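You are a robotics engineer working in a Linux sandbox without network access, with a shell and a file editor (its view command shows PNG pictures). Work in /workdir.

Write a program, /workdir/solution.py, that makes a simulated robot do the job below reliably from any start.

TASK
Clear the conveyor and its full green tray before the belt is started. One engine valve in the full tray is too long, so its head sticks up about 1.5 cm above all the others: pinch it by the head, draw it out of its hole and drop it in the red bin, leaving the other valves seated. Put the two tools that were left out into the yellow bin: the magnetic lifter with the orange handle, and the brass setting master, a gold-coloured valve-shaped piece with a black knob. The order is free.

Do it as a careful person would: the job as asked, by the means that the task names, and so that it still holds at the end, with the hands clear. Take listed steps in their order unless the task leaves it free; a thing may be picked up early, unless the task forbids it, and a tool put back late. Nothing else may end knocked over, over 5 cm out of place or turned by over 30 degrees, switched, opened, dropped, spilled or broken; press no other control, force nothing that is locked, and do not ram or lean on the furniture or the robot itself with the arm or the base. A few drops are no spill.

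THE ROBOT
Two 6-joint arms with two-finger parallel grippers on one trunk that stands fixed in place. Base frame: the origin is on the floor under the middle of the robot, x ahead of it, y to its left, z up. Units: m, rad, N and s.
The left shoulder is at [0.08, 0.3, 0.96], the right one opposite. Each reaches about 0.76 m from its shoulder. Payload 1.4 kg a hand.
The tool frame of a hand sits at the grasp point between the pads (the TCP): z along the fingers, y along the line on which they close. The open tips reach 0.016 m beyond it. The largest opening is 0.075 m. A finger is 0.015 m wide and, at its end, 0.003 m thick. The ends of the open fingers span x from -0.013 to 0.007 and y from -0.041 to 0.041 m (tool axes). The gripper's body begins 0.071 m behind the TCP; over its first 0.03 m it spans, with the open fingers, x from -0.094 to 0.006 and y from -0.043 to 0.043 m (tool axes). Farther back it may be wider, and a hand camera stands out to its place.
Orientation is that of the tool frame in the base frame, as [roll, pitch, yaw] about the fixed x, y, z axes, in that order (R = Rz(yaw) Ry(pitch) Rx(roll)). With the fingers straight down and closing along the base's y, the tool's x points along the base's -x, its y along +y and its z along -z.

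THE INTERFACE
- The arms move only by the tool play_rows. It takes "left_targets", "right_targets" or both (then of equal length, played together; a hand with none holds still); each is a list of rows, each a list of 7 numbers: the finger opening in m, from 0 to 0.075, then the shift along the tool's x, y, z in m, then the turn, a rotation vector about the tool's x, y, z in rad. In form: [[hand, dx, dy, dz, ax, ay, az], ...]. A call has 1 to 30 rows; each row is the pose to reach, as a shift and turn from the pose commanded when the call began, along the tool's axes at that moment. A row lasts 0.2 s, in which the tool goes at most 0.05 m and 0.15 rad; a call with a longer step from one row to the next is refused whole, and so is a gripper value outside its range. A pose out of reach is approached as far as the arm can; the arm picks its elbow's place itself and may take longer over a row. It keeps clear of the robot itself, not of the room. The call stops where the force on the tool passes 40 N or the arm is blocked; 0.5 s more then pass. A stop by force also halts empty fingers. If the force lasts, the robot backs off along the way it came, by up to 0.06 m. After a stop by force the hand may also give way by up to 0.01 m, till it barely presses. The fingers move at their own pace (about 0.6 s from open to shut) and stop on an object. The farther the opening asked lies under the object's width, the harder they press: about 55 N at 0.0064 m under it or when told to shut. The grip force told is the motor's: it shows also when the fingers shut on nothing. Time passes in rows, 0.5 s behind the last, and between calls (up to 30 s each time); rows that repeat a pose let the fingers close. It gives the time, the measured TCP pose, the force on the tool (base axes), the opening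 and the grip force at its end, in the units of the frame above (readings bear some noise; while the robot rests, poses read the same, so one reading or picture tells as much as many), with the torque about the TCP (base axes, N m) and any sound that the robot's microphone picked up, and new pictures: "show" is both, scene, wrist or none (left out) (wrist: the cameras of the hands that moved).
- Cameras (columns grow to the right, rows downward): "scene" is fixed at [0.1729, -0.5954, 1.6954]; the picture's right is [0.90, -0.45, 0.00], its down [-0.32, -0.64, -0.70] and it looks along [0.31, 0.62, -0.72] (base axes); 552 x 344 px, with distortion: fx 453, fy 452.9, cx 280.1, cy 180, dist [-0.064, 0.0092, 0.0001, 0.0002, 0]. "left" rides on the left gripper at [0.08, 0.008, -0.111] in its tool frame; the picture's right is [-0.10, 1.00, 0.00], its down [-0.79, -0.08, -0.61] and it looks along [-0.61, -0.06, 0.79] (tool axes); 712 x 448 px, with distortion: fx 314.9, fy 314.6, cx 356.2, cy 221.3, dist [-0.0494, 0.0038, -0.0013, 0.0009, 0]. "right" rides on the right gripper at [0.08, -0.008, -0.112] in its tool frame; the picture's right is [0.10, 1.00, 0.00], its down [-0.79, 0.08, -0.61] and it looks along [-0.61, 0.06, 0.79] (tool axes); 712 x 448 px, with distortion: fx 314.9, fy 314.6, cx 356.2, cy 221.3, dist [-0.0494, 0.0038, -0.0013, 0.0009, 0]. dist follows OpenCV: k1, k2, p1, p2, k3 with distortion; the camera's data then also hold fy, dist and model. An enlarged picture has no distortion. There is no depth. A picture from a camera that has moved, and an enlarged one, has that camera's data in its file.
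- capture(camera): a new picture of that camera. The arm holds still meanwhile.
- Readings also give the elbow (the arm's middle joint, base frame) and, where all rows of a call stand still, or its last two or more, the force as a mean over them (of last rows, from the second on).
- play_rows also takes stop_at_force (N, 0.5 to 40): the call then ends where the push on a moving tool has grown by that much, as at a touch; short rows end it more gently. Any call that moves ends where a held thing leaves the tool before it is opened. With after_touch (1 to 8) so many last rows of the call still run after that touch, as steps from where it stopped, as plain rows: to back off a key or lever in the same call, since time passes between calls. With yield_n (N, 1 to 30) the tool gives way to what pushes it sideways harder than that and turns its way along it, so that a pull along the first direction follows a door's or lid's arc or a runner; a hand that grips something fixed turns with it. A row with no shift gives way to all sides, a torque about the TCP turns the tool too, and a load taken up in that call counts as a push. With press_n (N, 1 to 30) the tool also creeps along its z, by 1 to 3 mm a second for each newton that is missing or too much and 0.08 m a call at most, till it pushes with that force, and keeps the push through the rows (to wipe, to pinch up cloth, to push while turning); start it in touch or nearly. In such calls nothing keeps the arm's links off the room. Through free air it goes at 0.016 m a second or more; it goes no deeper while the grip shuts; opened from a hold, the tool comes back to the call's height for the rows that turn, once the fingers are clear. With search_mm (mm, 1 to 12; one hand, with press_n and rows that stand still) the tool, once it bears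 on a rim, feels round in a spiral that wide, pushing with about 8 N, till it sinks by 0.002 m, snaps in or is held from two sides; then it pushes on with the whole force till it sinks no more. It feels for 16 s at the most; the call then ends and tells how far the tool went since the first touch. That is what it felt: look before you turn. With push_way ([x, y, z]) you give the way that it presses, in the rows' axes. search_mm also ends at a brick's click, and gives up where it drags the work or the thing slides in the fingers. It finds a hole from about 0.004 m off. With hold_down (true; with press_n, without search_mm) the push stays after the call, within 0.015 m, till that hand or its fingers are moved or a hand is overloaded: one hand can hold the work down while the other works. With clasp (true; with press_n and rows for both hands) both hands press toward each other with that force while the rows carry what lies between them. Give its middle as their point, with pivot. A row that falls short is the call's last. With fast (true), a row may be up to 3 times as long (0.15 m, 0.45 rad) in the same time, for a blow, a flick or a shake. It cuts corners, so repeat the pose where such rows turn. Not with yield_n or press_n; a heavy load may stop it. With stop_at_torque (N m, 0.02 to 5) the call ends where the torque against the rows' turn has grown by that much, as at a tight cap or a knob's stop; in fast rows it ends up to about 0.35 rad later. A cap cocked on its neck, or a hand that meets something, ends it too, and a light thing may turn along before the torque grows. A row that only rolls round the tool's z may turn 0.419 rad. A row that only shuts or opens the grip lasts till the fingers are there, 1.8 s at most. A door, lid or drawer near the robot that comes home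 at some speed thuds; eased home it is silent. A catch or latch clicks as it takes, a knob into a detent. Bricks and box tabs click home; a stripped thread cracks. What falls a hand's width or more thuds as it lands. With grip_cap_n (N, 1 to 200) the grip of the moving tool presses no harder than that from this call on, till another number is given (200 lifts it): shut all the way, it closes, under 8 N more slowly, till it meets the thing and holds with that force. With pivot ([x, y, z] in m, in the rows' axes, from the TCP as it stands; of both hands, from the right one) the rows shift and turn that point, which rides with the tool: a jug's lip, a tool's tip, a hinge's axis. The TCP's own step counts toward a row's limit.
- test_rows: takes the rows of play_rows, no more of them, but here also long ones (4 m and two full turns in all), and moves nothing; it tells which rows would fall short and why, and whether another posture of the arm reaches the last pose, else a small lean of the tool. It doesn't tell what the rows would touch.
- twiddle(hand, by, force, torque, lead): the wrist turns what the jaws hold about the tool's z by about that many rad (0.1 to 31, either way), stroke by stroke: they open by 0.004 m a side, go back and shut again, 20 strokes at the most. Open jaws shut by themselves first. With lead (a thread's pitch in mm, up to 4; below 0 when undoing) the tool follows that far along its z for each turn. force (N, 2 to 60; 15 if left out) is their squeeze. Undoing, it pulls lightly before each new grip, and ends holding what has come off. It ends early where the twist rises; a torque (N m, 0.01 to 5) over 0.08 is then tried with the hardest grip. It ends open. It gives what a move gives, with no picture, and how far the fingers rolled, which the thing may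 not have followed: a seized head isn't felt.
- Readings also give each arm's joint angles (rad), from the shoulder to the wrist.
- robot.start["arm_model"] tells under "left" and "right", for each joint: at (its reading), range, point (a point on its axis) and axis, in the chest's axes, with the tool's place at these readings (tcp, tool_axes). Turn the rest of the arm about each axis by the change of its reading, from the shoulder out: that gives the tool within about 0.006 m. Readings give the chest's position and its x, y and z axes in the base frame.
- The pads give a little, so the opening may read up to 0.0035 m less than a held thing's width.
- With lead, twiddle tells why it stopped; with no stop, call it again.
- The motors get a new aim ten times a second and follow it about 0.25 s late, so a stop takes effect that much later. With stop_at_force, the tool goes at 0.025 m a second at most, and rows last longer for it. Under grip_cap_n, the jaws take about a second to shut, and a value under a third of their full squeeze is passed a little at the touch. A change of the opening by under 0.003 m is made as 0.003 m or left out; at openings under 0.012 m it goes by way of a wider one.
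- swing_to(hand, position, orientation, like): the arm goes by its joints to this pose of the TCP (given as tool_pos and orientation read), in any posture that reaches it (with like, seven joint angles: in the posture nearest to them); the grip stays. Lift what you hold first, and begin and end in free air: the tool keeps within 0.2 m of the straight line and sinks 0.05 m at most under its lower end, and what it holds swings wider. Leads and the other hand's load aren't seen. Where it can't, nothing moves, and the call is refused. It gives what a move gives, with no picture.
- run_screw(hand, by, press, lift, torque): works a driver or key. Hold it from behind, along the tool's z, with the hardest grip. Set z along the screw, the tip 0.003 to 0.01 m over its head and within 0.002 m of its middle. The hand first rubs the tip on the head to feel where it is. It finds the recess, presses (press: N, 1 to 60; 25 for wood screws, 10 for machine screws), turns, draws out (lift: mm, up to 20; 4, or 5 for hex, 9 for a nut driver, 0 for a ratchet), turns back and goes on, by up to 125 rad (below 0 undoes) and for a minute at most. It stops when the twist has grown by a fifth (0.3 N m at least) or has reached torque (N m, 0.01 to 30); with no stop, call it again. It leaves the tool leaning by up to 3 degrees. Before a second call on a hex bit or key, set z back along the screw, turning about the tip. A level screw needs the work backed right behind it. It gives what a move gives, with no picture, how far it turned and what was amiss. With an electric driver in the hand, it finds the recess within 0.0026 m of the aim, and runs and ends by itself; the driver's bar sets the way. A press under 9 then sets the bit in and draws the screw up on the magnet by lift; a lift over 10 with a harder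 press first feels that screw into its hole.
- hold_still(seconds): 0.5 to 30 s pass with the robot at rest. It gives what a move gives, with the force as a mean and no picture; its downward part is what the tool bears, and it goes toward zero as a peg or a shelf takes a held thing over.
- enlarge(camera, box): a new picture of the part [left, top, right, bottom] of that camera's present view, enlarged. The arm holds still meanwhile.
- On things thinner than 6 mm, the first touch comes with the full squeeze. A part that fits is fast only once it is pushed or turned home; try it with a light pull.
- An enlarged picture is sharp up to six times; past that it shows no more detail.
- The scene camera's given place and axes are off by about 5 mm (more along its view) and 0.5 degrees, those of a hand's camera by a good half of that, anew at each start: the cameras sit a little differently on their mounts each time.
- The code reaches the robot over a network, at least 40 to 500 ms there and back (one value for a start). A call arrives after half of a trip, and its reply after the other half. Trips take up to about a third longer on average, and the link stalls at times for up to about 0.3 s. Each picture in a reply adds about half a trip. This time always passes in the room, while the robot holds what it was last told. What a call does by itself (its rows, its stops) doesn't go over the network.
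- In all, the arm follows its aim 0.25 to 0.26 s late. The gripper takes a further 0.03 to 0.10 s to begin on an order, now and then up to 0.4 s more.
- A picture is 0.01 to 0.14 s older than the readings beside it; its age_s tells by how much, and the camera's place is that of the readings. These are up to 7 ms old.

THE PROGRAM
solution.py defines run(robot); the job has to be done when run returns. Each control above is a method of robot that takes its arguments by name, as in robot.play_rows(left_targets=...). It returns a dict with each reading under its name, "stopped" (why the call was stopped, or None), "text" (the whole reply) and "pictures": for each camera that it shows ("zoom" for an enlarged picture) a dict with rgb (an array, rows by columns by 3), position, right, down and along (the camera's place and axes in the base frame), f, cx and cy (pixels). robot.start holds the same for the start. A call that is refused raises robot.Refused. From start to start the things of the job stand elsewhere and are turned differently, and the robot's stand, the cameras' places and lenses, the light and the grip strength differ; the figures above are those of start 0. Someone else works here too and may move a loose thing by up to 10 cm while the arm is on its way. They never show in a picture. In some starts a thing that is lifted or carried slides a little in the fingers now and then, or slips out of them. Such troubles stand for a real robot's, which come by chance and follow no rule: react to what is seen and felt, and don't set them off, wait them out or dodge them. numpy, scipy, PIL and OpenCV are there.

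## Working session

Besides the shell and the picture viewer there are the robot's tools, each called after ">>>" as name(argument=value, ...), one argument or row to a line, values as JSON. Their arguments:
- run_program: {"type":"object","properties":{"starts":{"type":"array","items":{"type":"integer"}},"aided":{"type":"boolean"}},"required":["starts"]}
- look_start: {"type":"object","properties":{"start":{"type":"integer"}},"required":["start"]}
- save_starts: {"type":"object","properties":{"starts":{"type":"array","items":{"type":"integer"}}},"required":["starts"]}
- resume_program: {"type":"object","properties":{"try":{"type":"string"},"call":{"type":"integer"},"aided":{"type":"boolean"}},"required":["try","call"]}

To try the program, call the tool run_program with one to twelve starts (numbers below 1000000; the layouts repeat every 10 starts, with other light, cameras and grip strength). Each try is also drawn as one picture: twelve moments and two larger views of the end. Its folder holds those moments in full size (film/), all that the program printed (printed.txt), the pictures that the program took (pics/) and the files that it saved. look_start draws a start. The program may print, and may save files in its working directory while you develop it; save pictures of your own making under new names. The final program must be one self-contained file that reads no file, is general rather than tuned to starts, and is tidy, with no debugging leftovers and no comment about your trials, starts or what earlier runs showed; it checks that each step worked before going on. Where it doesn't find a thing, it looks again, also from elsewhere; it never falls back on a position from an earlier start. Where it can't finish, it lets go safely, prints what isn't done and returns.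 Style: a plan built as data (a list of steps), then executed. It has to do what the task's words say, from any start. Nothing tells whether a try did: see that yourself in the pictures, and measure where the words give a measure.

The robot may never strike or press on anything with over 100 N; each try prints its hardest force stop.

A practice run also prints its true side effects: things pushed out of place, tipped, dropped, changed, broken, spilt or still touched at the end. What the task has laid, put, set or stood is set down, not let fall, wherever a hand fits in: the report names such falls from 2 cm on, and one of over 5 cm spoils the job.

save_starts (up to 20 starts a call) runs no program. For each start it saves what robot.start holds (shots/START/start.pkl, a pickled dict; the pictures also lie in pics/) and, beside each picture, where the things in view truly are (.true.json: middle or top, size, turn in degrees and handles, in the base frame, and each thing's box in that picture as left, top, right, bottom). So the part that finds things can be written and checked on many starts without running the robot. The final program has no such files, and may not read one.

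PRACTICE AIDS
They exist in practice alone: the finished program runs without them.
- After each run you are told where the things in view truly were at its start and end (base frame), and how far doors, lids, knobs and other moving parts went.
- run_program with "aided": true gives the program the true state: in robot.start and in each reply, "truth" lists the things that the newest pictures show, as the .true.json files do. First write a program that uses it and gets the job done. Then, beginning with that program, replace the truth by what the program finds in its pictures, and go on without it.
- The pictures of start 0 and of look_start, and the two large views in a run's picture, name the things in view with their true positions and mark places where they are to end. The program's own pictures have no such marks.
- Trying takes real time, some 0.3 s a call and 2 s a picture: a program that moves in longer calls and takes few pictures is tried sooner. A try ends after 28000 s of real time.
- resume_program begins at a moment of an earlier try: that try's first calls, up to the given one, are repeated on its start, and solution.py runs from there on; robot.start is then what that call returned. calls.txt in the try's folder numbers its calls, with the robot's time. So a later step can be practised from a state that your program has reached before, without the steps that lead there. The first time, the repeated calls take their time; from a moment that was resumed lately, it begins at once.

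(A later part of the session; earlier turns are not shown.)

```bash
cd /workdir; cat src/e_job.py; cat dev/mk.sh dev/wrap.py dev/lib.py dev/ed.py dev/ev.py
```

```text
# ---------------------------------------------------------------- the steps

# Places on the tray to look at, from its corner, and the wrist's roll for each.
TRAY_OUTLOOKS = [(0.12, -0.22, 0.0), (0.12, -0.10, -0.9), (0.25, -0.10, 0.0), (0.12, -0.35, 0.9), (0.25, -0.35, 0.0),
                 (0.00, -0.22, 0.0)]


class Job:
    def __init__(self, robot):
        self.robot = robot
        self.hands = {side: Hand(robot, side) for side in ("left", "right")}
        self.scene = View(robot.start["pictures"]["scene"])
        self.cell = None
        self.doubtful = set(BIN_COLOURS)   # bins whose place is not sure
        self.hole = None              # the one that the long valve was drawn from

    def go(self, hand, joints):
        hand.follow(plan_route(self.cell, hand, joints))

    def look_at(self, hand, target, distance=0.27, roll=None):
        self.go(hand, plan_look(self.cell, hand, target, distance, roll))
        return hand.look()

    def zoom(self, points):
        """An enlarged scene picture of the points."""
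        pixels = np.clip(self.scene.project(points), 0, self.scene.size)
        box = [*map(int, pixels.min(0)), *map(int, pixels.max(0))]
        try:
            return View(self.robot.enlarge(camera="scene", box=box)["pictures"]["zoom"])
        except self.robot.Refused:
            return View(self.robot.capture(camera="scene")["pictures"]["scene"])

    def outlooks(self, hand, first):
        """Views of the belt: of a likely place first, then all along it."""
        for target in [first] + [self.cell.point(0.15, along, BELT_Z) for along in (0.2, 0.38, 0.55, 0.08)]:
            try:
                joints = plan_look(self.cell, hand, target, 0.3)
            except Setback:
                continue
            self.go(hand, joints)
            yield hand.look()

    def tray_views(self):
        """Views of what is green, from the scene camera and then from the hands."""
        grid = flat_grid((0.25, -0.7), (0.85, 0.4), HEADS_Z, 0.005)
        green = np.nan_to_num(self.scene.sample(self.scene.green, grid)) > 0.25
        labels = ndimage.label(ndimage.binary_opening(ndimage.binary_closing(green, iterations=4), iterations=4))[0]
        if labels.any():
            tray = grid[labels == np.bincount(labels[labels > 0]).argmax()]
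            for stretch in (0.4, 0.25, 0.6):
                yield self.zoom(tray[tray[:, 1] > tray[:, 1].max() - stretch])
        for hand in self.hands.values():
            yield hand.look()

    def find_tray(self):
        for view in self.tray_views():
            found = discover_lattice(view)
            locked = found and lock_on_heads(*found)
            if locked:
                lattice = found[1]
                places = np.sort(to_local(locked[1], lattice.origin, lattice.yaw), 0)
                corner = lattice.origin + turn(UP, lattice.yaw) @ [places[1, 0], places[-2, 1], 0]
                self.cell = Cell(lattice, lattice.nearest(corner))
                self.cell.corner -= self.cell.miscount([locked[0]])
                return
        raise Setback("no tray of valves is in sight")

    def calibrate(self, side):
        hand, cell = self.hands[side], self.cell
        inner = HEADS_SPAN / 2 - 0.1
        nearest = np.clip(to_local(hand.arm.points[0], cell.tray, cell.tray[2]), -inner, inner)
        target = cell.point(*(nearest + HEADS_SPAN / [2, -2]))
        shots, sightings = [], []
        for roll in (0, 0.9, -0.9, 0.45, -0.45, 1.3, -1.3):
            view = self.look_at(hand, target, roll=roll)
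            shots.append((view.placed(hand.camera.position, hand.camera.axes), hand.opening))
            found = discover_lattice(view)
            locked = found and lock_on_heads(*found)
            if locked:
                sightings.append((hand.joints, locked[0], found[1]))
                hand.fit_offsets(sightings, cell.lattice)
            if len(sightings) == 3:
                break
        hand.camera = hand.camera.placed(hand.camera.position + camera_offset(shots), hand.camera.axes)
        if len(sightings) < 2 or hand.fit_offsets(sightings, cell.lattice) > 3:
            raise Setback(f"the {side} hand's pictures of the tray do not agree")
        views = [hand.mounted(view, joints) for joints, view, _ in sightings]
        if any(other.calibrated for other in self.hands.values()):
            hand.shift = hand.shift + cell.miscount(views, -hand.home_error())
        else:
            cell.corner -= cell.miscount(views, -hand.home_error())
        hand.calibrated = True

    def spot_bins(self, view):
        """Bring the bins up to date from the view. One that has gone from its place becomes doubtful."""
        bins = self.cell.bins
        for colour, shade in BIN_COLOURS.items():
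            pose, fit = fit_bin(view, shade, self.cell.belt, bins.get(colour))
            if fit > 0.5:
                bins[colour] = pose
                self.doubtful.discard(colour)
            elif colour in bins and np.linalg.norm(pose[:2] - bins[colour][:2]) > 0.025:
                self.doubtful.add(colour)

    def find_bins(self, hand):
        self.spot_bins(self.zoom(self.cell.belt))
        self.doubtful = set(BIN_COLOURS)
        likely = np.mean([*self.cell.bins.values()] or [self.cell.point(0.15, 0.3)], 0)
        for view in self.outlooks(hand, np.r_[likely[:2], BIN_RIM_Z]):
            self.spot_bins(view)
            if not self.doubtful:
                return
        raise Setback(f"the {min(self.doubtful)} bin is not in sight")

    def spot_rod(self, view, rod, likely=None):
        """Bring the rod's place up to date from the view; tells whether it shows."""
        pose, fit = max(self.cell.sightings(view, rod, likely), key=lambda option: option[1])
        if fit > 0.40:
            self.cell.lying[rod] = pose
        return fit > 0.40

    def spot_tools(self, view, besides=None):
        """Bring the tools that are still out up to date from the view."""
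        for tool in TOOLS:
            if tool is not besides and not self.cell.holder(tool):
                self.spot_rod(view, tool, self.cell.lying.get(tool))

    def find_rod(self, hand, rod):
        likely = self.cell.lying.pop(rod, hand.pose()[0])
        for view in self.outlooks(hand, np.r_[likely[:2], BELT_Z]):
            self.spot_bins(view)
            found = self.spot_rod(view, rod, likely)
            self.spot_tools(view, besides=rod)
            if found:
                return
        raise Setback(f"the {rod.name} is not in sight")

    def survey(self, side):
        view = self.zoom(self.cell.belt)
        self.spot_bins(view)
        self.spot_tools(view)
        self.find_bins(self.hands[side])

    def pick(self, hand, rod, colour):
        cell, options = self.cell, []
        for side in (-1, 1):
            row, worth = plan_grasp(cell, hand, rod, side)
            p, R = grasp_pose(rod, cell.lying[rod], row)
            load = Load(rod, (cell.lying[rod][:3] - p) @ R, direction(*cell.lying[rod][3:]) @ R, rod.grip_width)
            later = plan_release(cell, hand, load, cell.bins[colour], hand.solve(p, R)[5])[1]
            options.append((worth + later - side, worth, row))
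        _, worth, row = min(options, key=lambda option: option[0])
        if worth > 20:
            raise Setback(f"the {rod.name} lies where the fingers cannot take it")
        hand.grip(row[5])
        for height in (0.07, 0.025, 0.0):
            pose = cell.lying[rod]
            joints = hand.arm.raised(hand.solve(*grasp_pose(rod, pose, row)), height)
            if height > 0.05:
                self.go(hand, joints)
            hand.settle(joints, 0.002 + height / 10)
            new, fit = fit_rod(hand.look(), rod, pose, (0.008, 0.008, 0, 0.08, 0), lambda new: 0.04 * change(new, pose))
            if fit < 0.28 or apart(rod, new, pose) > 0.008 + height / 7:
                raise Setback(f"the {rod.name} is no longer where it was seen")
            cell.lying[rod] = new
        self.take(hand, rod, cell.lying[rod], rod.grip_width)
        hand.follow([hand.arm.raised(hand.joints, 0.095)], step=0.015)
        hand.check_load(hand.look())

    def take(self, hand, rod, pose, width):
        opening = hand.asked
        hand.grip(0)
        if not max(0.001, width - 0.006) < hand.opening < width + 0.005:
            hand.grip(opening)
            raise Setback(f"the fingers missed the {rod.name}")
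        p, R = hand.pose()
        hand.load = Load(rod, (pose[:3] - p) @ R * [1, 0, 1], unit(direction(*pose[3:]) @ R * [1, 0, 1]), hand.opening)
        self.cell.lying.pop(rod, None)

    def lay_down(self, hand, place):
        """Let the load go at the place, and take the hand up."""
        load = hand.load
        p, R = hand.pose()
        pose = rod_pose(p + R @ load.middle, R @ load.axis)
        pose[[2, 4]] = BIN_FLOOR_Z + place[3] + load.rod.rest_height, load.rod.rest_slope
        self.cell.lying[load.rod] = pose
        hand.release(load.width + LET_GO)
        hand.follow([hand.arm.raised(hand.joints, 0.085)], step=0.015)

    def put(self, hand, colour):
        cell, load, row = self.cell, hand.load, None

        def aim():
            return hand.solve(*release_pose(load, cell.bins[colour], row))

        def steady(joints, within):
            """Whether a new look leaves the aim where it was."""
            view = hand.look()
            self.spot_bins(view)
            if colour in self.doubtful:
                raise Setback(f"the {colour} bin is no longer where it was seen")
            if hand.pose()[0][2] > hand.pose(joints)[0][2] + 0.05:
                hand.check_load(view)
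            return hand.distance(aim(), joints) < within

        for _ in range(4):
            row, _ = plan_release(cell, hand, load, cell.bins[colour], hand.joints[5], row)
            joints = aim()
            self.go(hand, hand.arm.raised(joints, 0.08))
            hand.settle(hand.arm.raised(joints, 0.08), 0.005)
            if steady(joints, 0.008):
                joints = aim()
                hand.settle(joints, 0.003)
                if steady(joints, 0.02):
                    return self.lay_down(hand, cell.bins[colour])
                self.back_off()
        raise Setback(f"the hand finds no steady place over the {colour} bin")

    def set_down(self, hand):
        """Lay whatever the hand still holds on a free part of the belt."""
        if hand.load:
            spots = np.array([self.cell.point(0.15, along, BIN_FLOOR_Z) for along in np.arange(0.1, 0.6, 0.03)])
            room = self.cell.clearance(spots, BELT_Z) - 0.1 * np.abs(spots[:, 1] - hand.arm.points[0, 1])
            place = np.r_[spots[room.argmax(), :2], self.cell.lattice.yaw + np.pi / 2, BELT_Z - BIN_FLOOR_Z]
            row, _ = plan_release(self.cell, hand, hand.load, place, hand.joints[5])
            joints = hand.solve(*release_pose(hand.load, place, row))
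            self.go(hand, hand.arm.raised(joints, 0.08))
            hand.settle(joints, 0.003)
            self.lay_down(hand, place)

    def stow(self, side, rod, colour):
        hand = self.hands[side]
        if hand.load and hand.load.rod is not rod:
            self.set_down(hand)
        if self.doubtful:
            self.find_bins(hand)
        if not hand.load:
            self.find_rod(hand, rod)
            if self.cell.holder(rod) == colour:
                return
            self.pick(hand, rod, colour)
        self.put(hand, colour)
        self.find_rod(hand, rod)
        if self.cell.holder(rod) != colour:
            raise Setback(f"the {rod.name} did not end in the {colour} bin")

    def find_long_valve(self, hand, holes):
        """The one of the holes whose head is seen to stand out from two places, if any."""
        votes = np.zeros(len(holes))
        for across, along, roll in TRAY_OUTLOOKS:
            view = self.look_at(hand, self.cell.point(across, along), 0.24, roll)
            locked = lock_on_heads(view, self.cell.lattice)
            if locked:
                votes += standing_out(locked[0], holes)
            if votes.max() >= 2:
                break
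        return holes[votes.argmax()] if votes.max() >= 1 else None

    def draw(self, hand, hole):
        head = hole + LEAST_RISE * UP
        p, R = plan_draw(self.cell, hand, head)
        hand.grip(HEAD_OPENING)
        self.go(hand, hand.solve(p + 0.05 * UP, R))
        for height in (0.05, 0.02, 0.0):
            hand.settle(hand.solve(p + height * UP, R), 0.0015 + height / 10)
            view = hand.look()
            locked = lock_on_heads(view, self.cell.lattice)
            if locked:
                p = view.position + view.axes @ locked[0].axes.T @ (head - locked[0].position) - R @ HEAD_PINCH
        if np.linalg.norm(hand.pose()[0] - p) > 0.002:
            hand.settle(hand.solve(p, R), 0.0015)
        middle = p + R @ HEAD_PINCH - (VALVE.length / 2 - 0.001) * UP
        self.take(hand, VALVE, rod_pose(middle, UP), 2 * HEAD_RADIUS)
        self.hole = hole
        try:
            for low, high in ((0, 0.03), (0.03, 0.06), (0.06, DRAW)):
                hand.follow([hand.solve(p + height * UP, R) for height in np.arange(high, low + 0.001, -0.005)[::-1]])
        except Setback:
            hand.release(HEAD_OPENING)    # the valve slides back into its hole
            raise
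        hand.follow([hand.arm.raised(hand.joints, 0.03)], step=0.01)

    def reject(self, side, colour):
        hand = self.hands[side]
        if not hand.load:
            hole = self.find_long_valve(hand, self.cell.holes if self.hole is None else self.hole[None])
            if hole is not None:
                self.draw(hand, hole)
            elif self.hole is None:
                raise Setback("no valve is seen to stand out")
        self.stow(side, VALVE, colour)

    def back_off(self):
        """Take any hand that is down among the things straight up."""
        for hand in self.hands.values():
            lowest = hand.balls(hand.joints, hand.opening, hand.load)[0][:, 2].min()
            if lowest < BIN_RIM_Z + 0.02:
                hand.follow([hand.arm.raised(hand.joints, BIN_RIM_Z + 0.03 - lowest)], step=0.015)

    def park(self, side):
        hand = self.hands[side]
        self.set_down(hand)
        self.go(hand, hand.home)


Step = namedtuple("Step", "aim action arguments needs", defaults=[(), ()])
PLAN = [
    Step("find the tray", Job.find_tray),
    Step("calibrate the left hand", Job.calibrate, ["left"], ["find the tray"]),
    Step("find the bins", Job.survey, ["left"], ["find the tray"]),
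    Step("put the lifter into the yellow bin", Job.stow, ["left", LIFTER, "yellow"], ["calibrate the left hand"]),
    Step("put the master into the yellow bin", Job.stow, ["left", MASTER, "yellow"], ["calibrate the left hand"]),
    Step("take the left hand away", Job.park, ["left"], ["find the tray"]),
    Step("calibrate the right hand", Job.calibrate, ["right"], ["find the tray"]),
    Step("drop the long valve into the red bin", Job.reject, ["right", "red"], ["calibrate the right hand"]),
    Step("take the right hand away", Job.park, ["right"], ["find the tray"]),
]
ATTEMPTS = 6


def attempt(job, step):
    """Carry out a step, again after each setback; tells whether it got done."""
    for count in range(ATTEMPTS):
        try:
            if count:
                job.back_off()
            step.action(job, *step.arguments)
            return True
        except Setback as setback:
            print(f"{step.aim}: {setback}")
    return False


def run(robot):
    job, undone = Job(robot), []
    for step in PLAN:
        if set(step.needs) & set(undone) or not attempt(job, step):
            undone.append(step.aim)
    print("not done: " + "; ".join(undone) if undone else "all done")
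#!/bin/bash
cd /workdir
if [ "$1" = final ]; then cat src/*.py > solution.py; else cat src/*.py dev/wrap.py > solution.py; fi
python3 -m py_compile solution.py && rm -rf __pycache__ && wc -l solution.py


# ======== DEV WRAPPER (not part of the final program) ========
import pickle as _pk, time as _tm, traceback as _tb, sys as _sys, builtins as _bi
_F = open("dbg.txt", "w"); _LOG = {"views": [], "calls": [], "truth": []}; _S = {"job": None, "n": 0, "t": 0, "T": {}}
np.set_printoptions(precision=4, suppress=True, linewidth=220)
def _say(*a): _bi.print(f"[{_S['n']:3d} {_S['t']:6.1f}]", *a, file=_F, flush=True)
def print(*a): _say("PRINT", *a); _bi.print(f"[{_S['n']}]", *a)
def _stack(): return ">".join(f.name for f in _tb.extract_stack() if f.name in vars(Job) and f.name != "__init__")
def _pack(v):
    return dict(png=cv2.imencode(".png", v.rgb.astype(np.uint8))[1], blind=np.packbits(v.blind > 0), position=v.position, axes=v.axes, focal=v.focal, centre=v.centre, dist=v.dist)
class _Rob:
    def __init__(s, r): s.r, s.start, s.Refused = r, r.start, r.Refused; s.see(r.start)
    def see(s, o):
        _S["t"] = o.get("clock", _S["t"])
        for t in o.get("truth") or []:
            if t["name"] != "engine valve":
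                old = _S["T"].get(t["name"]); _S["T"][t["name"]] = t
                if old is None or np.abs(np.subtract(old["centre"], t["centre"])).max() > 0.0015: _say("  truth", t["name"], t["centre"], t.get("yaw"), t.get("tilt"))
    def __getattr__(s, name):
        def call(**k):
            o = getattr(s.r, name)(**k); _S["n"] += 1; s.see(o)
            if o.get("stopped"): _say("STOPPED", o["stopped"])
            if name == "play_rows":
                h = "left" if "left_targets" in k else "right"
                _LOG["calls"].append((_S["n"], _stack(), h, k, {a: b for a, b in o.items() if a not in ("pictures", "truth")}))
            return o
        return call
def _state(): 
    c = _S["job"].cell
    return None if c is None else dict(origin=c.lattice.origin, yaw=c.lattice.yaw, corner=c.corner, bins=dict(c.bins), lying={r.name: p for r, p in c.lying.items()})
def _wrap(owner, name, after):
    f = owner[name] if isinstance(owner, dict) else getattr(owner, name)
    def g(*a, **k):
        n = _S["n"]; o = f(*a, **k); after(o, a, k, _S["n"] - n); return o
    g.__name__ = name
    if isinstance(owner, dict): owner[name] = g
    else: setattr(owner, name, g)
def _view(o, a, k, n):
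    d = dict(view=_pack(o), n=_S["n"], where=_stack(), truth=dict(_S["T"]), cell=_state())
    if isinstance(a[0], Hand):
        h = a[0]; d.update(side=h.side, pose=h.pose(), opening=h.opening, joints=h.joints, camera=(h.camera.position, h.camera.axes), load=h.load and (h.load.rod.name, h.load.middle, h.load.axis))
    _LOG["views"].append(d); _say("view", len(_LOG["views"]) - 1, d["where"], d.get("pose", [""])[0], d.get("opening", ""))
def _settled(o, a, k, n):
    p, R = a[0].pose(); P, Q = a[0].pose(a[1]); _say("settle", n, "calls err", ((p - P) * 1000).round(1), np.degrees(np.linalg.norm(rotation_vector(R.T @ Q))).round(1), "F", a[0].read("contact_force"))
_G = globals()
_wrap(Hand, "look", _view); _wrap(Job, "zoom", _view); _wrap(Hand, "settle", _settled)
_wrap(Hand, "grip", lambda o, a, k, n: _say("grip", round(a[1], 4), "->", a[0].opening, a[0].read("grasp_force")))
_wrap(Hand, "fit_offsets", lambda o, a, k, n: _say("offsets", np.degrees(a[0].offsets).round(2), (a[0].shift * 1000).round(1), "misfit", round(o, 2)))
_wrap(Cell, "miscount", lambda o, a, k, n: _say("miscount", o))
_wrap(Job, "find_tray", lambda o, a, k, n: _say("cell", a[0].cell.tray))
_wrap(_G, "camera_offset", lambda o, a, k, n: _say("camera_offset", (o * 1000).round(1)))
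_wrap(_G, "fit_rod", lambda o, a, k, n: o[1] > 0.25 and _say("fit_rod", a[1].name[:6], o[0], *np.round(o[1:], 2)))
_wrap(_G, "fit_bin", lambda o, a, k, n: _say("fit_bin", a[1], o[0], *np.round(o[1:], 2)))
_wrap(_G, "lock_on_heads", lambda o, a, k, n: _say("lock", o and (len(o[1]), ((o[0].position - a[0].position) * 1000).round(1), np.degrees(rotation_vector(o[0].axes @ a[0].axes.T)).round(2))))
_wrap(_G, "standing_out", lambda o, a, k, n: _say("holes", (o < 0).sum(), "seated of", len(o), "raised", *a[1][o > 0, :2].round(3)))
_wrap(_G, "plan_grasp", lambda o, a, k, n: _say("plan_grasp", a[1].side, o[0], round(o[1], 2)))
_wrap(_G, "plan_release", lambda o, a, k, n: _say("plan_release", o[0], "z", release_pose(a[2], a[3], o[0])[1][:, 2].round(2), round(o[1], 2)))
_wrap(Hand, "check_load", lambda o, a, k, n: _say("load", a[0].load.middle, a[0].load.axis, "world", a[0].pose()[0] + a[0].pose()[1] @ a[0].load.middle))
_wrap(Job, "__init__", lambda o, a, k, n: _S.update(job=a[0]))
_run = run
def run(robot):
    try: _run(_Rob(robot))
    except Exception: _say(_tb.format_exc()); _bi.print("CRASH", _tb.format_exc()[-600:])
    _pk.dump(_LOG, open("log.pkl", "wb"))
import glob, json, pickle, os, sys, time
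_src=''.join(open(f).read() for f in sorted(glob.glob('/workdir/src/*.py')))
open('/workdir/dev/_sol.py','w').write(_src)
from _sol import *
import _sol
np.set_printoptions(precision=3,suppress=True,linewidth=190)
def load(path):
    d=json.load(open(path.replace('.png','.json'))); d['rgb']=cv2.imread(path)[...,::-1]; return View(d)
def truth(s):
    T={}
    for c in ('scene','left','right'):
        for t in json.load(open(f'/workdir/shots/{s%10}/pics/000_{c}.true.json'))['things']: T[t['name']]=t
    return T
def show(v,gamma=0.7): return np.ascontiguousarray(((v.rgb/255.)**gamma*255).astype(np.uint8)[...,::-1])
def poly(im,v,P,col): cv2.polylines(im,[(v.project(np.asarray(P))*16).astype(np.int32)],False,col,1,cv2.LINE_AA,4)
def draw_rod(im,v,rod,pose,col=(255,0,255)):
    m,a=pose[:3],direction(pose[3],pose[4]); l=unit(np.cross(a,m-v.position))
    pts=[(s-rod.length/2,r) for s0,s1,r0,_,t in rod.parts for s,r in ((s0,0.003 if t else r0),(s0+t,r0),(s1,r0))]
    poly(im,v,[m+a*s+l*r for s,r in pts]+[m+a*s-l*r for s,r in pts[::-1]]+[m+a*pts[0][0]+l*pts[0][1]],col)
def draw_bin(im,v,pose,col=(255,255,0)):
    for h,z in ((BIN_RIM,BIN_RIM_Z),(BIN_BASE,BELT_Z)):
        c=np.array([[1,1],[1,-1],[-1,-1],[-1,1],[1,1]])*h; P=np.c_[c,np.zeros(5)]@turn(UP,pose[2]).T+[pose[0],pose[1],z+(pose[3] if len(pose)>3 else 0)]
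        poly(im,v,np.concatenate([np.linspace(a,b,8) for a,b in zip(P,P[1:])]),col)
def tile(ims,cols=2,out='/tmp/m.png',scale=1):
    H=max(i.shape[0] for i in ims); W=max(i.shape[1] for i in ims); M=np.zeros((H*((len(ims)+cols-1)//cols),W*cols,3),np.uint8)
    for k,i in enumerate(ims): M[(k//cols)*H:(k//cols)*H+i.shape[0],(k%cols)*W:(k%cols)*W+i.shape[1]]=i
    cv2.imwrite(out,M if scale==1 else cv2.resize(M,None,fx=scale,fy=scale,interpolation=cv2.INTER_AREA))
def unpack(d):
    v=View.__new__(View); v.rgb=cv2.imdecode(d['png'],1).astype(np.float32); v.size=np.array(v.rgb.shape[1::-1])
    v.blind=np.unpackbits(d['blind'])[:v.size.prod()].reshape(v.rgb.shape[:2])
    for k in ('position','axes','focal','centre','dist'): setattr(v,k,d[k])
    return v
def runlog(name): return pickle.load(open(glob.glob(f'/workdir/runs/{name}*/log.pkl')[0],'rb'))
RODS={r.name:r for r in (LIFTER,MASTER,VALVE)}
def overlay(d,gamma=0.7,marks=True):
    v=unpack(d['view']); im=show(v,gamma)
    if marks and d['cell']:
        for p in d['cell']['bins'].values(): draw_bin(im,v,p)
        for n,p in d['cell']['lying'].items(): draw_rod(im,v,RODS[n],p)
        if d.get('load'):
            n,m,a=d['load']; p,R=d['pose']; a=R@a; draw_rod(im,v,RODS[n],np.r_[p+R@m,np.arctan2(a[1],a[0]),np.arcsin(a[2])],(0,255,0))
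        cv2.drawContours(im,cv2.findContours(v.blind.copy(),cv2.RETR_LIST,cv2.CHAIN_APPROX_NONE)[0],-1,(90,60,0),1)
    return im
def restore(name,k):
    """hand and cell as at view k of a logged run"""
    import re
    L=runlog(name); d=L['views'][k]; st=pickle.load(open(f"/workdir/shots/{int(name.split('start')[1])%10}/start.pkl",'rb'))
    class R: start=st
    h=Hand(R,d['side']); h.calibrated=True
    h.reading=[c[4] for c in L['calls'] if c[0]==d['n']][0]
    txt=[l for l in open(glob.glob(f'/workdir/runs/{name}*/dbg.txt')[0]) if 'offsets' in l and int(l[1:4])<=d['n']][-1]
    h.offsets=np.radians(np.array(re.findall(r'offsets \[([^\]]*)\]',txt)[0].split(),float))
    h.shift=d['pose'][0]-h.arm.forward(d['joints']+h.offsets)[0]
    h.camera=h.camera.placed(*d['camera']); h.asked=h.opening
    if d.get('load'): h.load=Load(RODS[d['load'][0]],d['load'][1],d['load'][2],h.opening)
    c=d['cell']; cell=Cell(Lattice(c['origin'],c['yaw']),c['corner']); cell.bins=dict(c['bins']); cell.lying={RODS[n]:p for n,p in c['lying'].items()}
    return h,cell,unpack(d['view']),d
def edit(path, *pairs):
    s=open(path).read()
    for a,b in pairs:
        if isinstance(a,tuple):
            i=s.index(a[0]); j=s.index(a[1],i) if a[1] else len(s); s=s[:i]+b+s[j:]
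        else:
            assert s.count(a)==1,(path,a,s.count(a)); s=s.replace(a,b)
    open(path,'w').write(s)
# evaluate spot_rod candidates on logged views: true vs false scores
from lib import *
import _sol
from multiprocessing import Pool
def b4(B): return {k:np.r_[p,0][:4] for k,p in B.items()}
def cell_of(d):
    c=d['cell']; cell=Cell(Lattice(c['origin'],c['yaw']),c['corner']); cell.bins=b4(c['bins']); cell.lying={RODS[n]:p for n,p in c['lying'].items()}; return cell
TN={'long valve':'long engine valve'}
def work(a):
    run,i,name=a; d=LOGS[run]['views'][i]; v=unpack(d['view']); cell=cell_of(d); rod=RODS[name]; t=d['truth'].get(TN.get(name,name),{'centre':[0,0,2]}); out=[]
    job=Job.__new__(Job); job.cell=cell; job.doubtful=set(); job.spot_bins(v)
    off=np.r_[cell.tray[:2]-[0.547,-0.347+[0,0,.05,.1,.1,0,.05,.1,0,.05][int(run.split('start')[1])%10]],0]
    tc=np.array(t['centre'])+off; B=list(cell.bins.values()); where=next((k+1 for k,p in enumerate(B) if box_distance(tc,p,BIN_BASE,2.0)<0),0) if tc[2]<0.83 else 3 if tc[2]<0.885 else 4 if 0.92<tc[2]<0.96 else -1
    if where==-1 and tc[2]<1.5 and name=='long valve': pass
    parts=[p[0] for p in cell.resting_places(v,rod)]
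    for k,(pose,fit) in enumerate(cell.sightings(v,rod,None)):
        part=parts[k]; fit+=0.08
        vis=k==where and part.sees(tc[None],20)[0]
        out.append((run,i,name,k,bool((k==where or k==3) and np.linalg.norm(pose[:2]-tc[:2])<0.025),bool(vis),fit,pose,d['where']))
    return out
runs=[os.path.basename(os.path.dirname(p)) for p in sorted(glob.glob('/workdir/runs/01*/log.pkl'))]
if os.environ.get('RUNS'): runs=[r for r in runs if any(r.startswith(x) for x in os.environ['RUNS'].split())]
runs=[r for r in runs if r!='010_start2']
if os.environ.get('PATCH'): exec(open(os.environ['PATCH']).read(),vars(_sol))
LOGS={r:runlog(r) for r in runs}
if __name__=='__main__':
    name=[n for n in RODS if sys.argv[1] in n][0]; jobs=[]
    for r in runs:
        for i,d in enumerate(LOGS[r]['views']):
            w=d['where']
            if d['cell'] and len(d['cell']['bins'])==2 and 'side' in d and not d['load'] and (w.endswith('stow') and name=='long valve' or w.endswith('outlooks') or w.endswith('look_at') and 'stow' in w) and (name=='long valve')==(d['side']=='right' or name=='long valve' and 'survey' in w): jobs.append((r,i,name))
    t=time.time()
    with Pool(2) as P: R=[x for o in P.map(work,jobs) for x in o]
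    pickle.dump(R,open(f'/tmp/ev_{sys.argv[1]}.pkl','wb')); print(len(jobs),'views',round(time.time()-t),'s')
    for k,label in enumerate(('belt','red','yellow','odd','tray')):
        f=lambda sel,rev,n: ' '.join(f'{x[6]:.2f}({x[0][1:3]}s{x[0].split("start")[1]}:{x[1]})' for x in sorted([x for x in R if x[3]==k and sel(x)],key=lambda x:x[6],reverse=rev)[:n])
        print(label,'TRUE',sum(x[3]==k and x[4] for x in R),f(lambda x:x[4],False,7),'| missed',f(lambda x:x[5] and not x[4],True,3),'| false',f(lambda x:not x[4] and not x[5],True,4))
```

```bash
cd /workdir; dev/mk.sh; cp -r src /tmp/src_bak3; grep -H "PRINT" runs/01*/dbg.txt | grep -v "all done" | cut -c1-170
```

```text
1463 solution.py
runs/010_start2/dbg.txt:[ 55  141.4] PRINT put the master into the yellow bin: the brass setting master is no longer where it was seen
runs/010_start2/dbg.txt:[ 67  172.7] PRINT put the master into the yellow bin: the brass setting master is no longer where it was seen
runs/010_start2/dbg.txt:[137  340.4] PRINT drop the long valve into the red bin: the long valve did not end in the red bin
runs/010_start2/dbg.txt:[140  350.5] PRINT drop the long valve into the red bin: the right arm stopped short: out of reach
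runs/010_start2/dbg.txt:[158  372.4] PRINT drop the long valve into the red bin: the fingers missed the long valve
runs/010_start2/dbg.txt:[180  399.1] PRINT drop the long valve into the red bin: the right arm stopped short: out of reach
runs/010_start2/dbg.txt:[182  405.8] PRINT not done: drop the long valve into the red bin
runs/010_start3/dbg.txt:[ 25   70.3] PRINT put the lifter into the yellow bin: the magnetic lifter slipped out of the fingers
runs/010_start3/dbg.txt:[ 66  179.1] PRINT put the master into the yellow bin: the brass setting master is no longer where it was seen
runs/010_start3/dbg.txt:[ 83  218.5] PRINT put the master into the yellow bin: the brass setting master is no longer where it was seen
runs/010_start3/dbg.txt:[ 96  254.1] PRINT put the master into the yellow bin: the brass setting master is no longer where it was seen
runs/010_start3/dbg.txt:[109  288.0] PRINT put the master into the yellow bin: the brass setting master is no longer where it was seen
runs/010_start3/dbg.txt:[116  313.2] PRINT calibrate the right hand: the right arm stopped short: out of reach
runs/010_start3/dbg.txt:[117  314.8] PRINT calibrate the right hand: the right arm stopped short: out of reach
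runs/010_start3/dbg.txt:[118  316.6] PRINT calibrate the right hand: the right arm stopped short: out of reach
runs/010_start3/dbg.txt:[119  318.1] PRINT calibrate the right hand: the right arm stopped short: out of reach
runs/010_start3/dbg.txt:[120  319.6] PRINT take the right hand away: the right arm stopped short: out of reach
runs/010_start3/dbg.txt:[121  321.2] PRINT take the right hand away: the right arm stopped short: out of reach
runs/010_start3/dbg.txt:[122  322.7] PRINT take the right hand away: the right arm stopped short: out of reach
runs/010_start3/dbg.txt:[123  324.2] PRINT not done: put the master into the yellow bin; calibrate the right hand; drop the long valve into the red bin
runs/011_start3/dbg.txt:[106  275.6] PRINT drop the long valve into the red bin: the long valve did not end in the red bin
runs/011_start3/dbg.txt:[121  323.6] PRINT drop the long valve into the red bin: the long valve lies where the fingers cannot take it
runs/011_start4/dbg.txt:[118  255.6] PRINT drop the long valve into the red bin: the red bin is no longer where it was seen
runs/011_start4/dbg.txt:[135  298.4] PRINT drop the long valve into the red bin: the long valve did not end in the red bin
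runs/011_start4/dbg.txt:[150  343.5] PRINT drop the long valve into the red bin: the long valve lies where the fingers cannot take it
runs/011_start4/dbg.txt:[165  401.2] PRINT drop the long valve into the red bin: the long valve lies where the fingers cannot take it
runs/011_start4/dbg.txt:[167  423.9] PRINT not done: drop the long valve into the red bin
runs/011_start6/dbg.txt:[119  294.0] PRINT drop the long valve into the red bin: the long valve did not end in the red bin
runs/012_start1/dbg.txt:[ 59  141.0] PRINT put the master into the yellow bin: the brass setting master slipped out of the fingers
runs/012_start3/dbg.txt:[ 28   80.8] PRINT put the lifter into the yellow bin: the magnetic lifter slipped out of the fingers
runs/012_start3/dbg.txt:[ 71  181.2] PRINT put the master into the yellow bin: the brass setting master slipped out of the fingers
runs/012_start3/dbg.txt:[ 86  213.4] PRINT put the master into the yellow bin: the brass setting master slipped out of the fingers
runs/012_start4/dbg.txt:[ 26   64.9] PRINT put the lifter into the yellow bin: the magnetic lifter slipped out of the fingers
runs/013_start5/dbg.txt:[ 71  211.7] PRINT put the master into the yellow bin: the left arm fell short of its aim
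runs/014_start19/dbg.txt:[ 34  108.9] PRINT put the lifter into the yellow bin: the magnetic lifter is no longer where it was seen
runs/014_start19/dbg.txt:[ 50  154.5] PRINT put the lifter into the yellow bin: the magnetic lifter slipped out of the fingers
runs/014_start19/dbg.txt:[ 60  195.8] PRINT put the lifter into the yellow bin: the magnetic lifter is not in sight
runs/014_start19/dbg.txt:[ 70  246.8] PRINT put the lifter into the yellow bin: the magnetic lifter is not in sight
runs/014_start19/dbg.txt:[ 80  297.7] PRINT put the lifter into the yellow bin: the magnetic lifter is not in sight
runs/014_start19/dbg.txt:[ 90  342.9] PRINT put the lifter into the yellow bin: the magnetic lifter is not in sight
runs/014_start19/dbg.txt:[169  547.3] PRINT not done: put the lifter into the yellow bin
```

>>> run_program(
  starts=[19,21,22,23,24,25,26,27],
  aided=true,
)

```text
start 19: the program ran to its end; ended at 364 s after 115 calls; force stops 0; side effects: none; picture: runs/015_start19/film.png
truly, at the start (base frame, m): long engine valve middle [0.582, -0.238, 0.881], turned -180.0 degrees; reject bin middle [0.488, 0.129, 0.835], turned -90.0 degrees; brass setting master middle [0.468, 0.268, 0.814], turned 180.0 degrees; rework bin middle [0.608, 0.13, 0.835], turned -90.0 degrees; magnetic lifter middle [0.59, 0.327, 0.814], turned 180.0 degrees; engine valve middle [0.372, -0.45, 0.882], turned -180.0 degrees; engine valve middle [0.372, -0.497, 0.882], turned 180.0 degrees; engine valve middle [0.372, -0.403, 0.882], turned 180.0 degrees; engine valve middle [0.395, -0.473, 0.882], turned -180.0 degrees; engine valve middle [0.395, -0.426, 0.882], turned 180.0 degrees; engine valve middle [0.395, -0.52, 0.882], turned -180.0 degrees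; engine valve middle [0.372, -0.356, 0.882], turned 180.0 degrees; engine valve middle [0.395, -0.379, 0.882], turned -180.0 degrees; engine valve middle [0.419, -0.45, 0.882], turned 180.0 degrees; engine valve middle [0.419, -0.497, 0.882], turned -180.0 degrees; engine valve middle [0.419, -0.403, 0.882], turned 180.0 degrees
truly, at the end (base frame, m): long engine valve middle [0.484, 0.157, 0.817], turned 44.0 degrees; reject bin middle [0.488, 0.127, 0.835], turned -89.0 degrees; brass setting master middle [0.602, 0.134, 0.818], turned -173.0 degrees; rework bin middle [0.608, 0.13, 0.835], turned -90.0 degrees; magnetic lifter middle [0.627, 0.133, 0.818], turned -170.0 degrees; engine valve middle [0.372, -0.497, 0.882], turned 180.0 degrees; engine valve middle [0.372, -0.45, 0.882], turned -180.0 degrees; engine valve middle [0.395, -0.473, 0.882], turned -180.0 degrees; engine valve middle [0.395, -0.52, 0.882], turned -180.0 degrees; engine valve middle [0.372, -0.403, 0.882], turned 180.0 degrees; engine valve middle [0.395, -0.426, 0.882], turned 180.0 degrees; engine valve middle [0.419, -0.497, 0.882], turned -180.0 degrees; engine valve middle [0.419, -0.45, 0.882], turned 180.0 degrees; engine valve middle [0.395, -0.379, 0.882], turned -180.0 degrees; engine valve middle [0.442, -0.473, 0.882], turned -180.0 degrees; engine valve middle [0.372, -0.356, 0.882], turned 180.0 degrees
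[115] all done

start 21: the program ran to its end; ended at 351 s after 113 calls; force stops 0; side effects: none; picture: runs/015_start21/film.png
truly, at the start (base frame, m): long engine valve middle [0.582, -0.288, 0.881], turned -180.0 degrees; reject bin middle [0.488, 0.079, 0.835], turned -90.0 degrees; brass setting master middle [0.468, 0.218, 0.814], turned 180.0 degrees; rework bin middle [0.611, 0.104, 0.835], turned 87.0 degrees; magnetic lifter middle [0.59, 0.277, 0.814], turned 180.0 degrees; engine valve middle [0.372, -0.453, 0.882], turned 180.0 degrees; engine valve middle [0.372, -0.5, 0.882], turned -180.0 degrees; engine valve middle [0.372, -0.406, 0.882], turned 180.0 degrees; engine valve middle [0.395, -0.476, 0.882], turned 180.0 degrees; engine valve middle [0.372, -0.547, 0.882], turned 180.0 degrees; engine valve middle [0.395, -0.429, 0.882], turned -180.0 degrees; engine valve middle [0.372, -0.359, 0.882], turned -180.0 degrees; engine valve middle [0.395, -0.523, 0.882], turned -180.0 degrees; engine valve middle [0.395, -0.382, 0.882], turned -180.0 degrees; engine valve middle [0.419, -0.453, 0.882], turned 180.0 degrees; engine valve middle [0.419, -0.5, 0.882], turned 180.0 degrees
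truly, at the end (base frame, m): long engine valve middle [0.45, 0.079, 0.817], turned 6.0 degrees; reject bin middle [0.488, 0.078, 0.835], turned -90.0 degrees; brass setting master middle [0.597, 0.111, 0.818], turned 168.0 degrees; rework bin middle [0.61, 0.104, 0.835], turned 87.0 degrees; magnetic lifter middle [0.626, 0.112, 0.818], turned 167.0 degrees; engine valve middle [0.372, -0.5, 0.882], turned -180.0 degrees; engine valve middle [0.372, -0.453, 0.882], turned 180.0 degrees; engine valve middle [0.372, -0.547, 0.882], turned 180.0 degrees; engine valve middle [0.395, -0.476, 0.882], turned -180.0 degrees; engine valve middle [0.395, -0.523, 0.882], turned -180.0 degrees; engine valve middle [0.372, -0.406, 0.882], turned -180.0 degrees; engine valve middle [0.395, -0.429, 0.882], turned -180.0 degrees; engine valve middle [0.419, -0.5, 0.882], turned -180.0 degrees; engine valve middle [0.395, -0.57, 0.882], turned -180.0 degrees; engine valve middle [0.419, -0.453, 0.882], turned 180.0 degrees; engine valve middle [0.419, -0.547, 0.882], turned -180.0 degrees
[113] all done

start 22: the program ran to its end; ended at 407 s after 126 calls; force stops 0; side effects: none; picture: runs/015_start22/film.png
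truly, at the start (base frame, m): long engine valve middle [0.582, -0.238, 0.881], turned -180.0 degrees; reject bin middle [0.488, 0.129, 0.835], turned -90.0 degrees; brass setting master middle [0.468, 0.268, 0.814], turned 180.0 degrees; rework bin middle [0.616, 0.062, 0.835], turned 91.0 degrees; magnetic lifter middle [0.59, 0.327, 0.814], turned 180.0 degrees; engine valve middle [0.372, -0.45, 0.882], turned -180.0 degrees; engine valve middle [0.372, -0.497, 0.882], turned 180.0 degrees; engine valve middle [0.372, -0.403, 0.882], turned 180.0 degrees; engine valve middle [0.395, -0.473, 0.882], turned -180.0 degrees; engine valve middle [0.395, -0.426, 0.882], turned 180.0 degrees; engine valve middle [0.372, -0.356, 0.882], turned 180.0 degrees; engine valve middle [0.395, -0.52, 0.882], turned -180.0 degrees; engine valve middle [0.395, -0.379, 0.882], turned -180.0 degrees; engine valve middle [0.419, -0.45, 0.882], turned 180.0 degrees; engine valve middle [0.419, -0.497, 0.882], turned -180.0 degrees; engine valve middle [0.419, -0.403, 0.882], turned 180.0 degrees
truly, at the end (base frame, m): long engine valve middle [0.469, 0.146, 0.817], turned 123.0 degrees; reject bin middle [0.488, 0.127, 0.835], turned -89.0 degrees; brass setting master middle [0.613, 0.075, 0.818], turned 173.0 degrees; rework bin middle [0.615, 0.063, 0.835], turned 90.0 degrees; magnetic lifter middle [0.642, 0.067, 0.818], turned -7.0 degrees; engine valve middle [0.372, -0.497, 0.882], turned 180.0 degrees; engine valve middle [0.372, -0.45, 0.882], turned -180.0 degrees; engine valve middle [0.395, -0.473, 0.882], turned -180.0 degrees; engine valve middle [0.372, -0.403, 0.882], turned 180.0 degrees; engine valve middle [0.395, -0.52, 0.882], turned -180.0 degrees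; engine valve middle [0.395, -0.426, 0.882], turned 180.0 degrees; engine valve middle [0.419, -0.497, 0.882], turned -180.0 degrees; engine valve middle [0.419, -0.45, 0.882], turned 180.0 degrees; engine valve middle [0.395, -0.379, 0.882], turned -180.0 degrees; engine valve middle [0.372, -0.356, 0.882], turned 180.0 degrees; engine valve middle [0.419, -0.403, 0.882], turned 180.0 degrees
[26] put the lifter into the yellow bin: the magnetic lifter slipped out of the fingers
[126] all done

start 23: the program ran to its end; ended at 394 s after 127 calls; force stops 0; side effects: none; picture: runs/015_start23/film.png
truly, at the start (base frame, m): long engine valve middle [0.582, -0.188, 0.881], turned -180.0 degrees; reject bin middle [0.488, 0.179, 0.835], turned -90.0 degrees; brass setting master middle [0.468, 0.318, 0.814], turned 180.0 degrees; rework bin middle [0.616, 0.138, 0.835], turned -92.0 degrees; magnetic lifter middle [0.59, 0.377, 0.814], turned 180.0 degrees; engine valve middle [0.372, -0.447, 0.882], turned 180.0 degrees; engine valve middle [0.372, -0.4, 0.882], turned -180.0 degrees; engine valve middle [0.395, -0.47, 0.882], turned -180.0 degrees; engine valve middle [0.395, -0.423, 0.882], turned -180.0 degrees; engine valve middle [0.372, -0.353, 0.882], turned 180.0 degrees; engine valve middle [0.395, -0.376, 0.882], turned 180.0 degrees; engine valve middle [0.419, -0.447, 0.882], turned -180.0 degrees; engine valve middle [0.419, -0.4, 0.882], turned 180.0 degrees; engine valve middle [0.442, -0.47, 0.882], turned 180.0 degrees; engine valve middle [0.395, -0.329, 0.882], turned -180.0 degrees; engine valve middle [0.4, -0.576, 0.882], turned -180.0 degrees
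truly, at the end (base frame, m): long engine valve middle [0.477, 0.192, 0.817], turned 46.0 degrees; reject bin middle [0.484, 0.177, 0.835], turned -87.0 degrees; brass setting master middle [0.611, 0.137, 0.818], turned 170.0 degrees; rework bin middle [0.616, 0.138, 0.835], turned -92.0 degrees; magnetic lifter middle [0.64, 0.136, 0.818], turned -4.0 degrees; engine valve middle [0.372, -0.447, 0.882], turned 180.0 degrees; engine valve middle [0.395, -0.47, 0.882], turned -180.0 degrees; engine valve middle [0.372, -0.4, 0.882], turned -180.0 degrees; engine valve middle [0.395, -0.423, 0.882], turned -180.0 degrees; engine valve middle [0.419, -0.447, 0.882], turned -180.0 degrees; engine valve middle [0.395, -0.376, 0.882], turned 180.0 degrees; engine valve middle [0.372, -0.353, 0.882], turned 180.0 degrees; engine valve middle [0.419, -0.4, 0.882], turned 180.0 degrees; engine valve middle [0.4, -0.576, 0.882], turned -180.0 degrees; engine valve middle [0.376, -0.6, 0.882], turned -180.0 degrees; engine valve middle [0.442, -0.47, 0.882], turned 180.0 degrees
[24] put the lifter into the yellow bin: the magnetic lifter slipped out of the fingers
[127] all done

start 24: the program ran to its end; ended at 361 s after 113 calls; force stops 0; side effects: none; picture: runs/015_start24/film.png
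truly, at the start (base frame, m): long engine valve middle [0.582, -0.188, 0.881], turned -180.0 degrees; reject bin middle [0.488, 0.179, 0.835], turned -90.0 degrees; brass setting master middle [0.468, 0.318, 0.814], turned 180.0 degrees; rework bin middle [0.608, 0.18, 0.835], turned -90.0 degrees; magnetic lifter middle [0.59, 0.377, 0.814], turned 180.0 degrees; engine valve middle [0.372, -0.447, 0.882], turned 180.0 degrees; engine valve middle [0.372, -0.4, 0.882], turned -180.0 degrees; engine valve middle [0.395, -0.47, 0.882], turned -180.0 degrees; engine valve middle [0.395, -0.423, 0.882], turned -180.0 degrees; engine valve middle [0.372, -0.353, 0.882], turned 180.0 degrees; engine valve middle [0.395, -0.376, 0.882], turned 180.0 degrees; engine valve middle [0.419, -0.447, 0.882], turned -180.0 degrees; engine valve middle [0.376, -0.6, 0.882], turned -180.0 degrees; engine valve middle [0.419, -0.4, 0.882], turned 180.0 degrees; engine valve middle [0.4, -0.576, 0.882], turned -180.0 degrees; engine valve middle [0.442, -0.47, 0.882], turned 180.0 degrees
truly, at the end (base frame, m): long engine valve middle [0.481, 0.197, 0.817], turned 44.0 degrees; reject bin middle [0.488, 0.177, 0.835], turned -89.0 degrees; brass setting master middle [0.595, 0.176, 0.818], turned -164.0 degrees; rework bin middle [0.608, 0.18, 0.835], turned -90.0 degrees; magnetic lifter middle [0.622, 0.183, 0.818], turned -166.0 degrees; engine valve middle [0.372, -0.447, 0.882], turned 180.0 degrees; engine valve middle [0.395, -0.47, 0.882], turned -180.0 degrees; engine valve middle [0.372, -0.4, 0.882], turned -180.0 degrees; engine valve middle [0.395, -0.423, 0.882], turned -180.0 degrees; engine valve middle [0.376, -0.6, 0.882], turned -180.0 degrees; engine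 valve middle [0.4, -0.576, 0.882], turned -180.0 degrees; engine valve middle [0.419, -0.447, 0.882], turned -180.0 degrees; engine valve middle [0.395, -0.376, 0.882], turned 180.0 degrees; engine valve middle [0.442, -0.47, 0.882], turned 180.0 degrees; engine valve middle [0.372, -0.353, 0.882], turned 180.0 degrees; engine valve middle [0.419, -0.4, 0.882], turned 180.0 degrees
[113] all done

start 25: the program ran to its end; ended at 577 s after 138 calls; force stops 0; side effects: none; picture: runs/015_start25/film.png
truly, at the start (base frame, m): long engine valve middle [0.582, -0.288, 0.881], turned -180.0 degrees; reject bin middle [0.488, 0.079, 0.835], turned -90.0 degrees; brass setting master middle [0.468, 0.218, 0.814], turned 180.0 degrees; rework bin middle [0.608, 0.08, 0.835], turned -90.0 degrees; magnetic lifter middle [0.59, 0.277, 0.814], turned 180.0 degrees; engine valve middle [0.372, -0.453, 0.882], turned 180.0 degrees; engine valve middle [0.372, -0.5, 0.882], turned -180.0 degrees; engine valve middle [0.372, -0.406, 0.882], turned 180.0 degrees; engine valve middle [0.395, -0.476, 0.882], turned 180.0 degrees; engine valve middle [0.395, -0.429, 0.882], turned -180.0 degrees; engine valve middle [0.372, -0.547, 0.882], turned 180.0 degrees; engine valve middle [0.372, -0.359, 0.882], turned -180.0 degrees; engine valve middle [0.395, -0.523, 0.882], turned -180.0 degrees; engine valve middle [0.395, -0.382, 0.882], turned -180.0 degrees; engine valve middle [0.419, -0.453, 0.882], turned 180.0 degrees; engine valve middle [0.419, -0.5, 0.882], turned 180.0 degrees
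truly, at the end (base frame, m): long engine valve middle [0.484, 0.105, 0.817], turned 46.0 degrees; reject bin middle [0.488, 0.077, 0.835], turned -89.0 degrees; brass setting master middle [0.584, 0.092, 0.818], turned 179.0 degrees; rework bin middle [0.601, 0.085, 0.835], turned -87.0 degrees; magnetic lifter middle [0.608, 0.088, 0.818], turned 172.0 degrees; engine valve middle [0.372, -0.453, 0.882], turned 180.0 degrees; engine valve middle [0.372, -0.5, 0.882], turned -180.0 degrees; engine valve middle [0.372, -0.406, 0.882], turned 180.0 degrees; engine valve middle [0.372, -0.547, 0.882], turned 180.0 degrees; engine valve middle [0.395, -0.476, 0.882], turned 180.0 degrees; engine valve middle [0.395, -0.429, 0.882], turned -180.0 degrees; engine valve middle [0.395, -0.523, 0.882], turned -180.0 degrees; engine valve middle [0.419, -0.453, 0.882], turned 180.0 degrees; engine valve middle [0.419, -0.5, 0.882], turned 180.0 degrees; engine valve middle [0.372, -0.359, 0.882], turned -180.0 degrees; engine valve middle [0.395, -0.382, 0.882], turned -180.0 degrees
[21] put the lifter into the yellow bin: the magnetic lifter is not in sight
[31] put the lifter into the yellow bin: the magnetic lifter is not in sight
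[138] all done

start 26: the program ran to its end; ended at 418 s after 127 calls; force stops 0; side effects: none; picture: runs/015_start26/film.png
truly, at the start (base frame, m): long engine valve middle [0.582, -0.238, 0.881], turned -180.0 degrees; reject bin middle [0.488, 0.129, 0.835], turned -90.0 degrees; brass setting master middle [0.468, 0.268, 0.814], turned 180.0 degrees; rework bin middle [0.608, 0.13, 0.835], turned -90.0 degrees; magnetic lifter middle [0.59, 0.327, 0.814], turned 180.0 degrees; engine valve middle [0.372, -0.45, 0.882], turned -180.0 degrees; engine valve middle [0.372, -0.497, 0.882], turned 180.0 degrees; engine valve middle [0.372, -0.403, 0.882], turned 180.0 degrees; engine valve middle [0.395, -0.473, 0.882], turned -180.0 degrees; engine valve middle [0.395, -0.426, 0.882], turned 180.0 degrees; engine valve middle [0.395, -0.52, 0.882], turned -180.0 degrees; engine valve middle [0.372, -0.356, 0.882], turned 180.0 degrees; engine valve middle [0.395, -0.379, 0.882], turned -180.0 degrees; engine valve middle [0.419, -0.45, 0.882], turned 180.0 degrees; engine valve middle [0.419, -0.497, 0.882], turned -180.0 degrees; engine valve middle [0.419, -0.403, 0.882], turned 180.0 degrees
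truly, at the end (base frame, m): long engine valve middle [0.468, 0.139, 0.817], turned -162.0 degrees; reject bin middle [0.488, 0.129, 0.835], turned -90.0 degrees; brass setting master middle [0.593, 0.137, 0.818], turned 178.0 degrees; rework bin middle [0.608, 0.13, 0.835], turned -90.0 degrees; magnetic lifter middle [0.623, 0.13, 0.818], turned -84.0 degrees; engine valve middle [0.372, -0.497, 0.882], turned 180.0 degrees; engine valve middle [0.372, -0.45, 0.882], turned -180.0 degrees; engine valve middle [0.395, -0.473, 0.882], turned -180.0 degrees; engine valve middle [0.395, -0.52, 0.882], turned -180.0 degrees; engine valve middle [0.372, -0.403, 0.882], turned 180.0 degrees; engine valve middle [0.395, -0.426, 0.882], turned 180.0 degrees; engine valve middle [0.419, -0.497, 0.882], turned -180.0 degrees; engine valve middle [0.419, -0.45, 0.882], turned 180.0 degrees; engine valve middle [0.395, -0.379, 0.882], turned -180.0 degrees; engine valve middle [0.372, -0.356, 0.882], turned 180.0 degrees; engine valve middle [0.419, -0.403, 0.882], turned 180.0 degrees
[28] put the lifter into the yellow bin: the magnetic lifter slipped out of the fingers
[127] all done

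start 27: the program ran to its end; ended at 343 s after 112 calls; force stops 0; side effects: none; picture: runs/015_start27/film.png
truly, at the start (base frame, m): long engine valve middle [0.582, -0.188, 0.881], turned -180.0 degrees; reject bin middle [0.488, 0.179, 0.835], turned -90.0 degrees; brass setting master middle [0.468, 0.318, 0.814], turned 180.0 degrees; rework bin middle [0.608, 0.18, 0.835], turned -90.0 degrees; magnetic lifter middle [0.59, 0.377, 0.814], turned 180.0 degrees; engine valve middle [0.372, -0.447, 0.882], turned 180.0 degrees; engine valve middle [0.372, -0.4, 0.882], turned -180.0 degrees; engine valve middle [0.395, -0.47, 0.882], turned -180.0 degrees; engine valve middle [0.395, -0.423, 0.882], turned -180.0 degrees; engine valve middle [0.372, -0.353, 0.882], turned 180.0 degrees; engine valve middle [0.395, -0.376, 0.882], turned 180.0 degrees; engine valve middle [0.419, -0.447, 0.882], turned -180.0 degrees; engine valve middle [0.419, -0.4, 0.882], turned 180.0 degrees; engine valve middle [0.442, -0.47, 0.882], turned 180.0 degrees; engine valve middle [0.372, -0.306, 0.882], turned 180.0 degrees; engine valve middle [0.395, -0.329, 0.882], turned -180.0 degrees
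truly, at the end (base frame, m): long engine valve middle [0.478, 0.2, 0.817], turned -162.0 degrees; reject bin middle [0.488, 0.177, 0.835], turned -89.0 degrees; brass setting master middle [0.601, 0.182, 0.818], turned 168.0 degrees; rework bin middle [0.608, 0.18, 0.835], turned -90.0 degrees; magnetic lifter middle [0.622, 0.175, 0.818], turned 165.0 degrees; engine valve middle [0.372, -0.447, 0.882], turned 180.0 degrees; engine valve middle [0.395, -0.47, 0.882], turned -180.0 degrees; engine valve middle [0.372, -0.4, 0.882], turned -180.0 degrees; engine valve middle [0.395, -0.423, 0.882], turned -180.0 degrees; engine valve middle [0.376, -0.6, 0.882], turned -180.0 degrees; engine valve middle [0.419, -0.447, 0.882], turned -180.0 degrees; engine valve middle [0.4, -0.576, 0.882], turned -180.0 degrees; engine valve middle [0.395, -0.376, 0.882], turned 180.0 degrees; engine valve middle [0.372, -0.353, 0.882], turned 180.0 degrees; engine valve middle [0.442, -0.47, 0.882], turned 180.0 degrees; engine valve middle [0.419, -0.4, 0.882], turned 180.0 degrees
[112] all done
```

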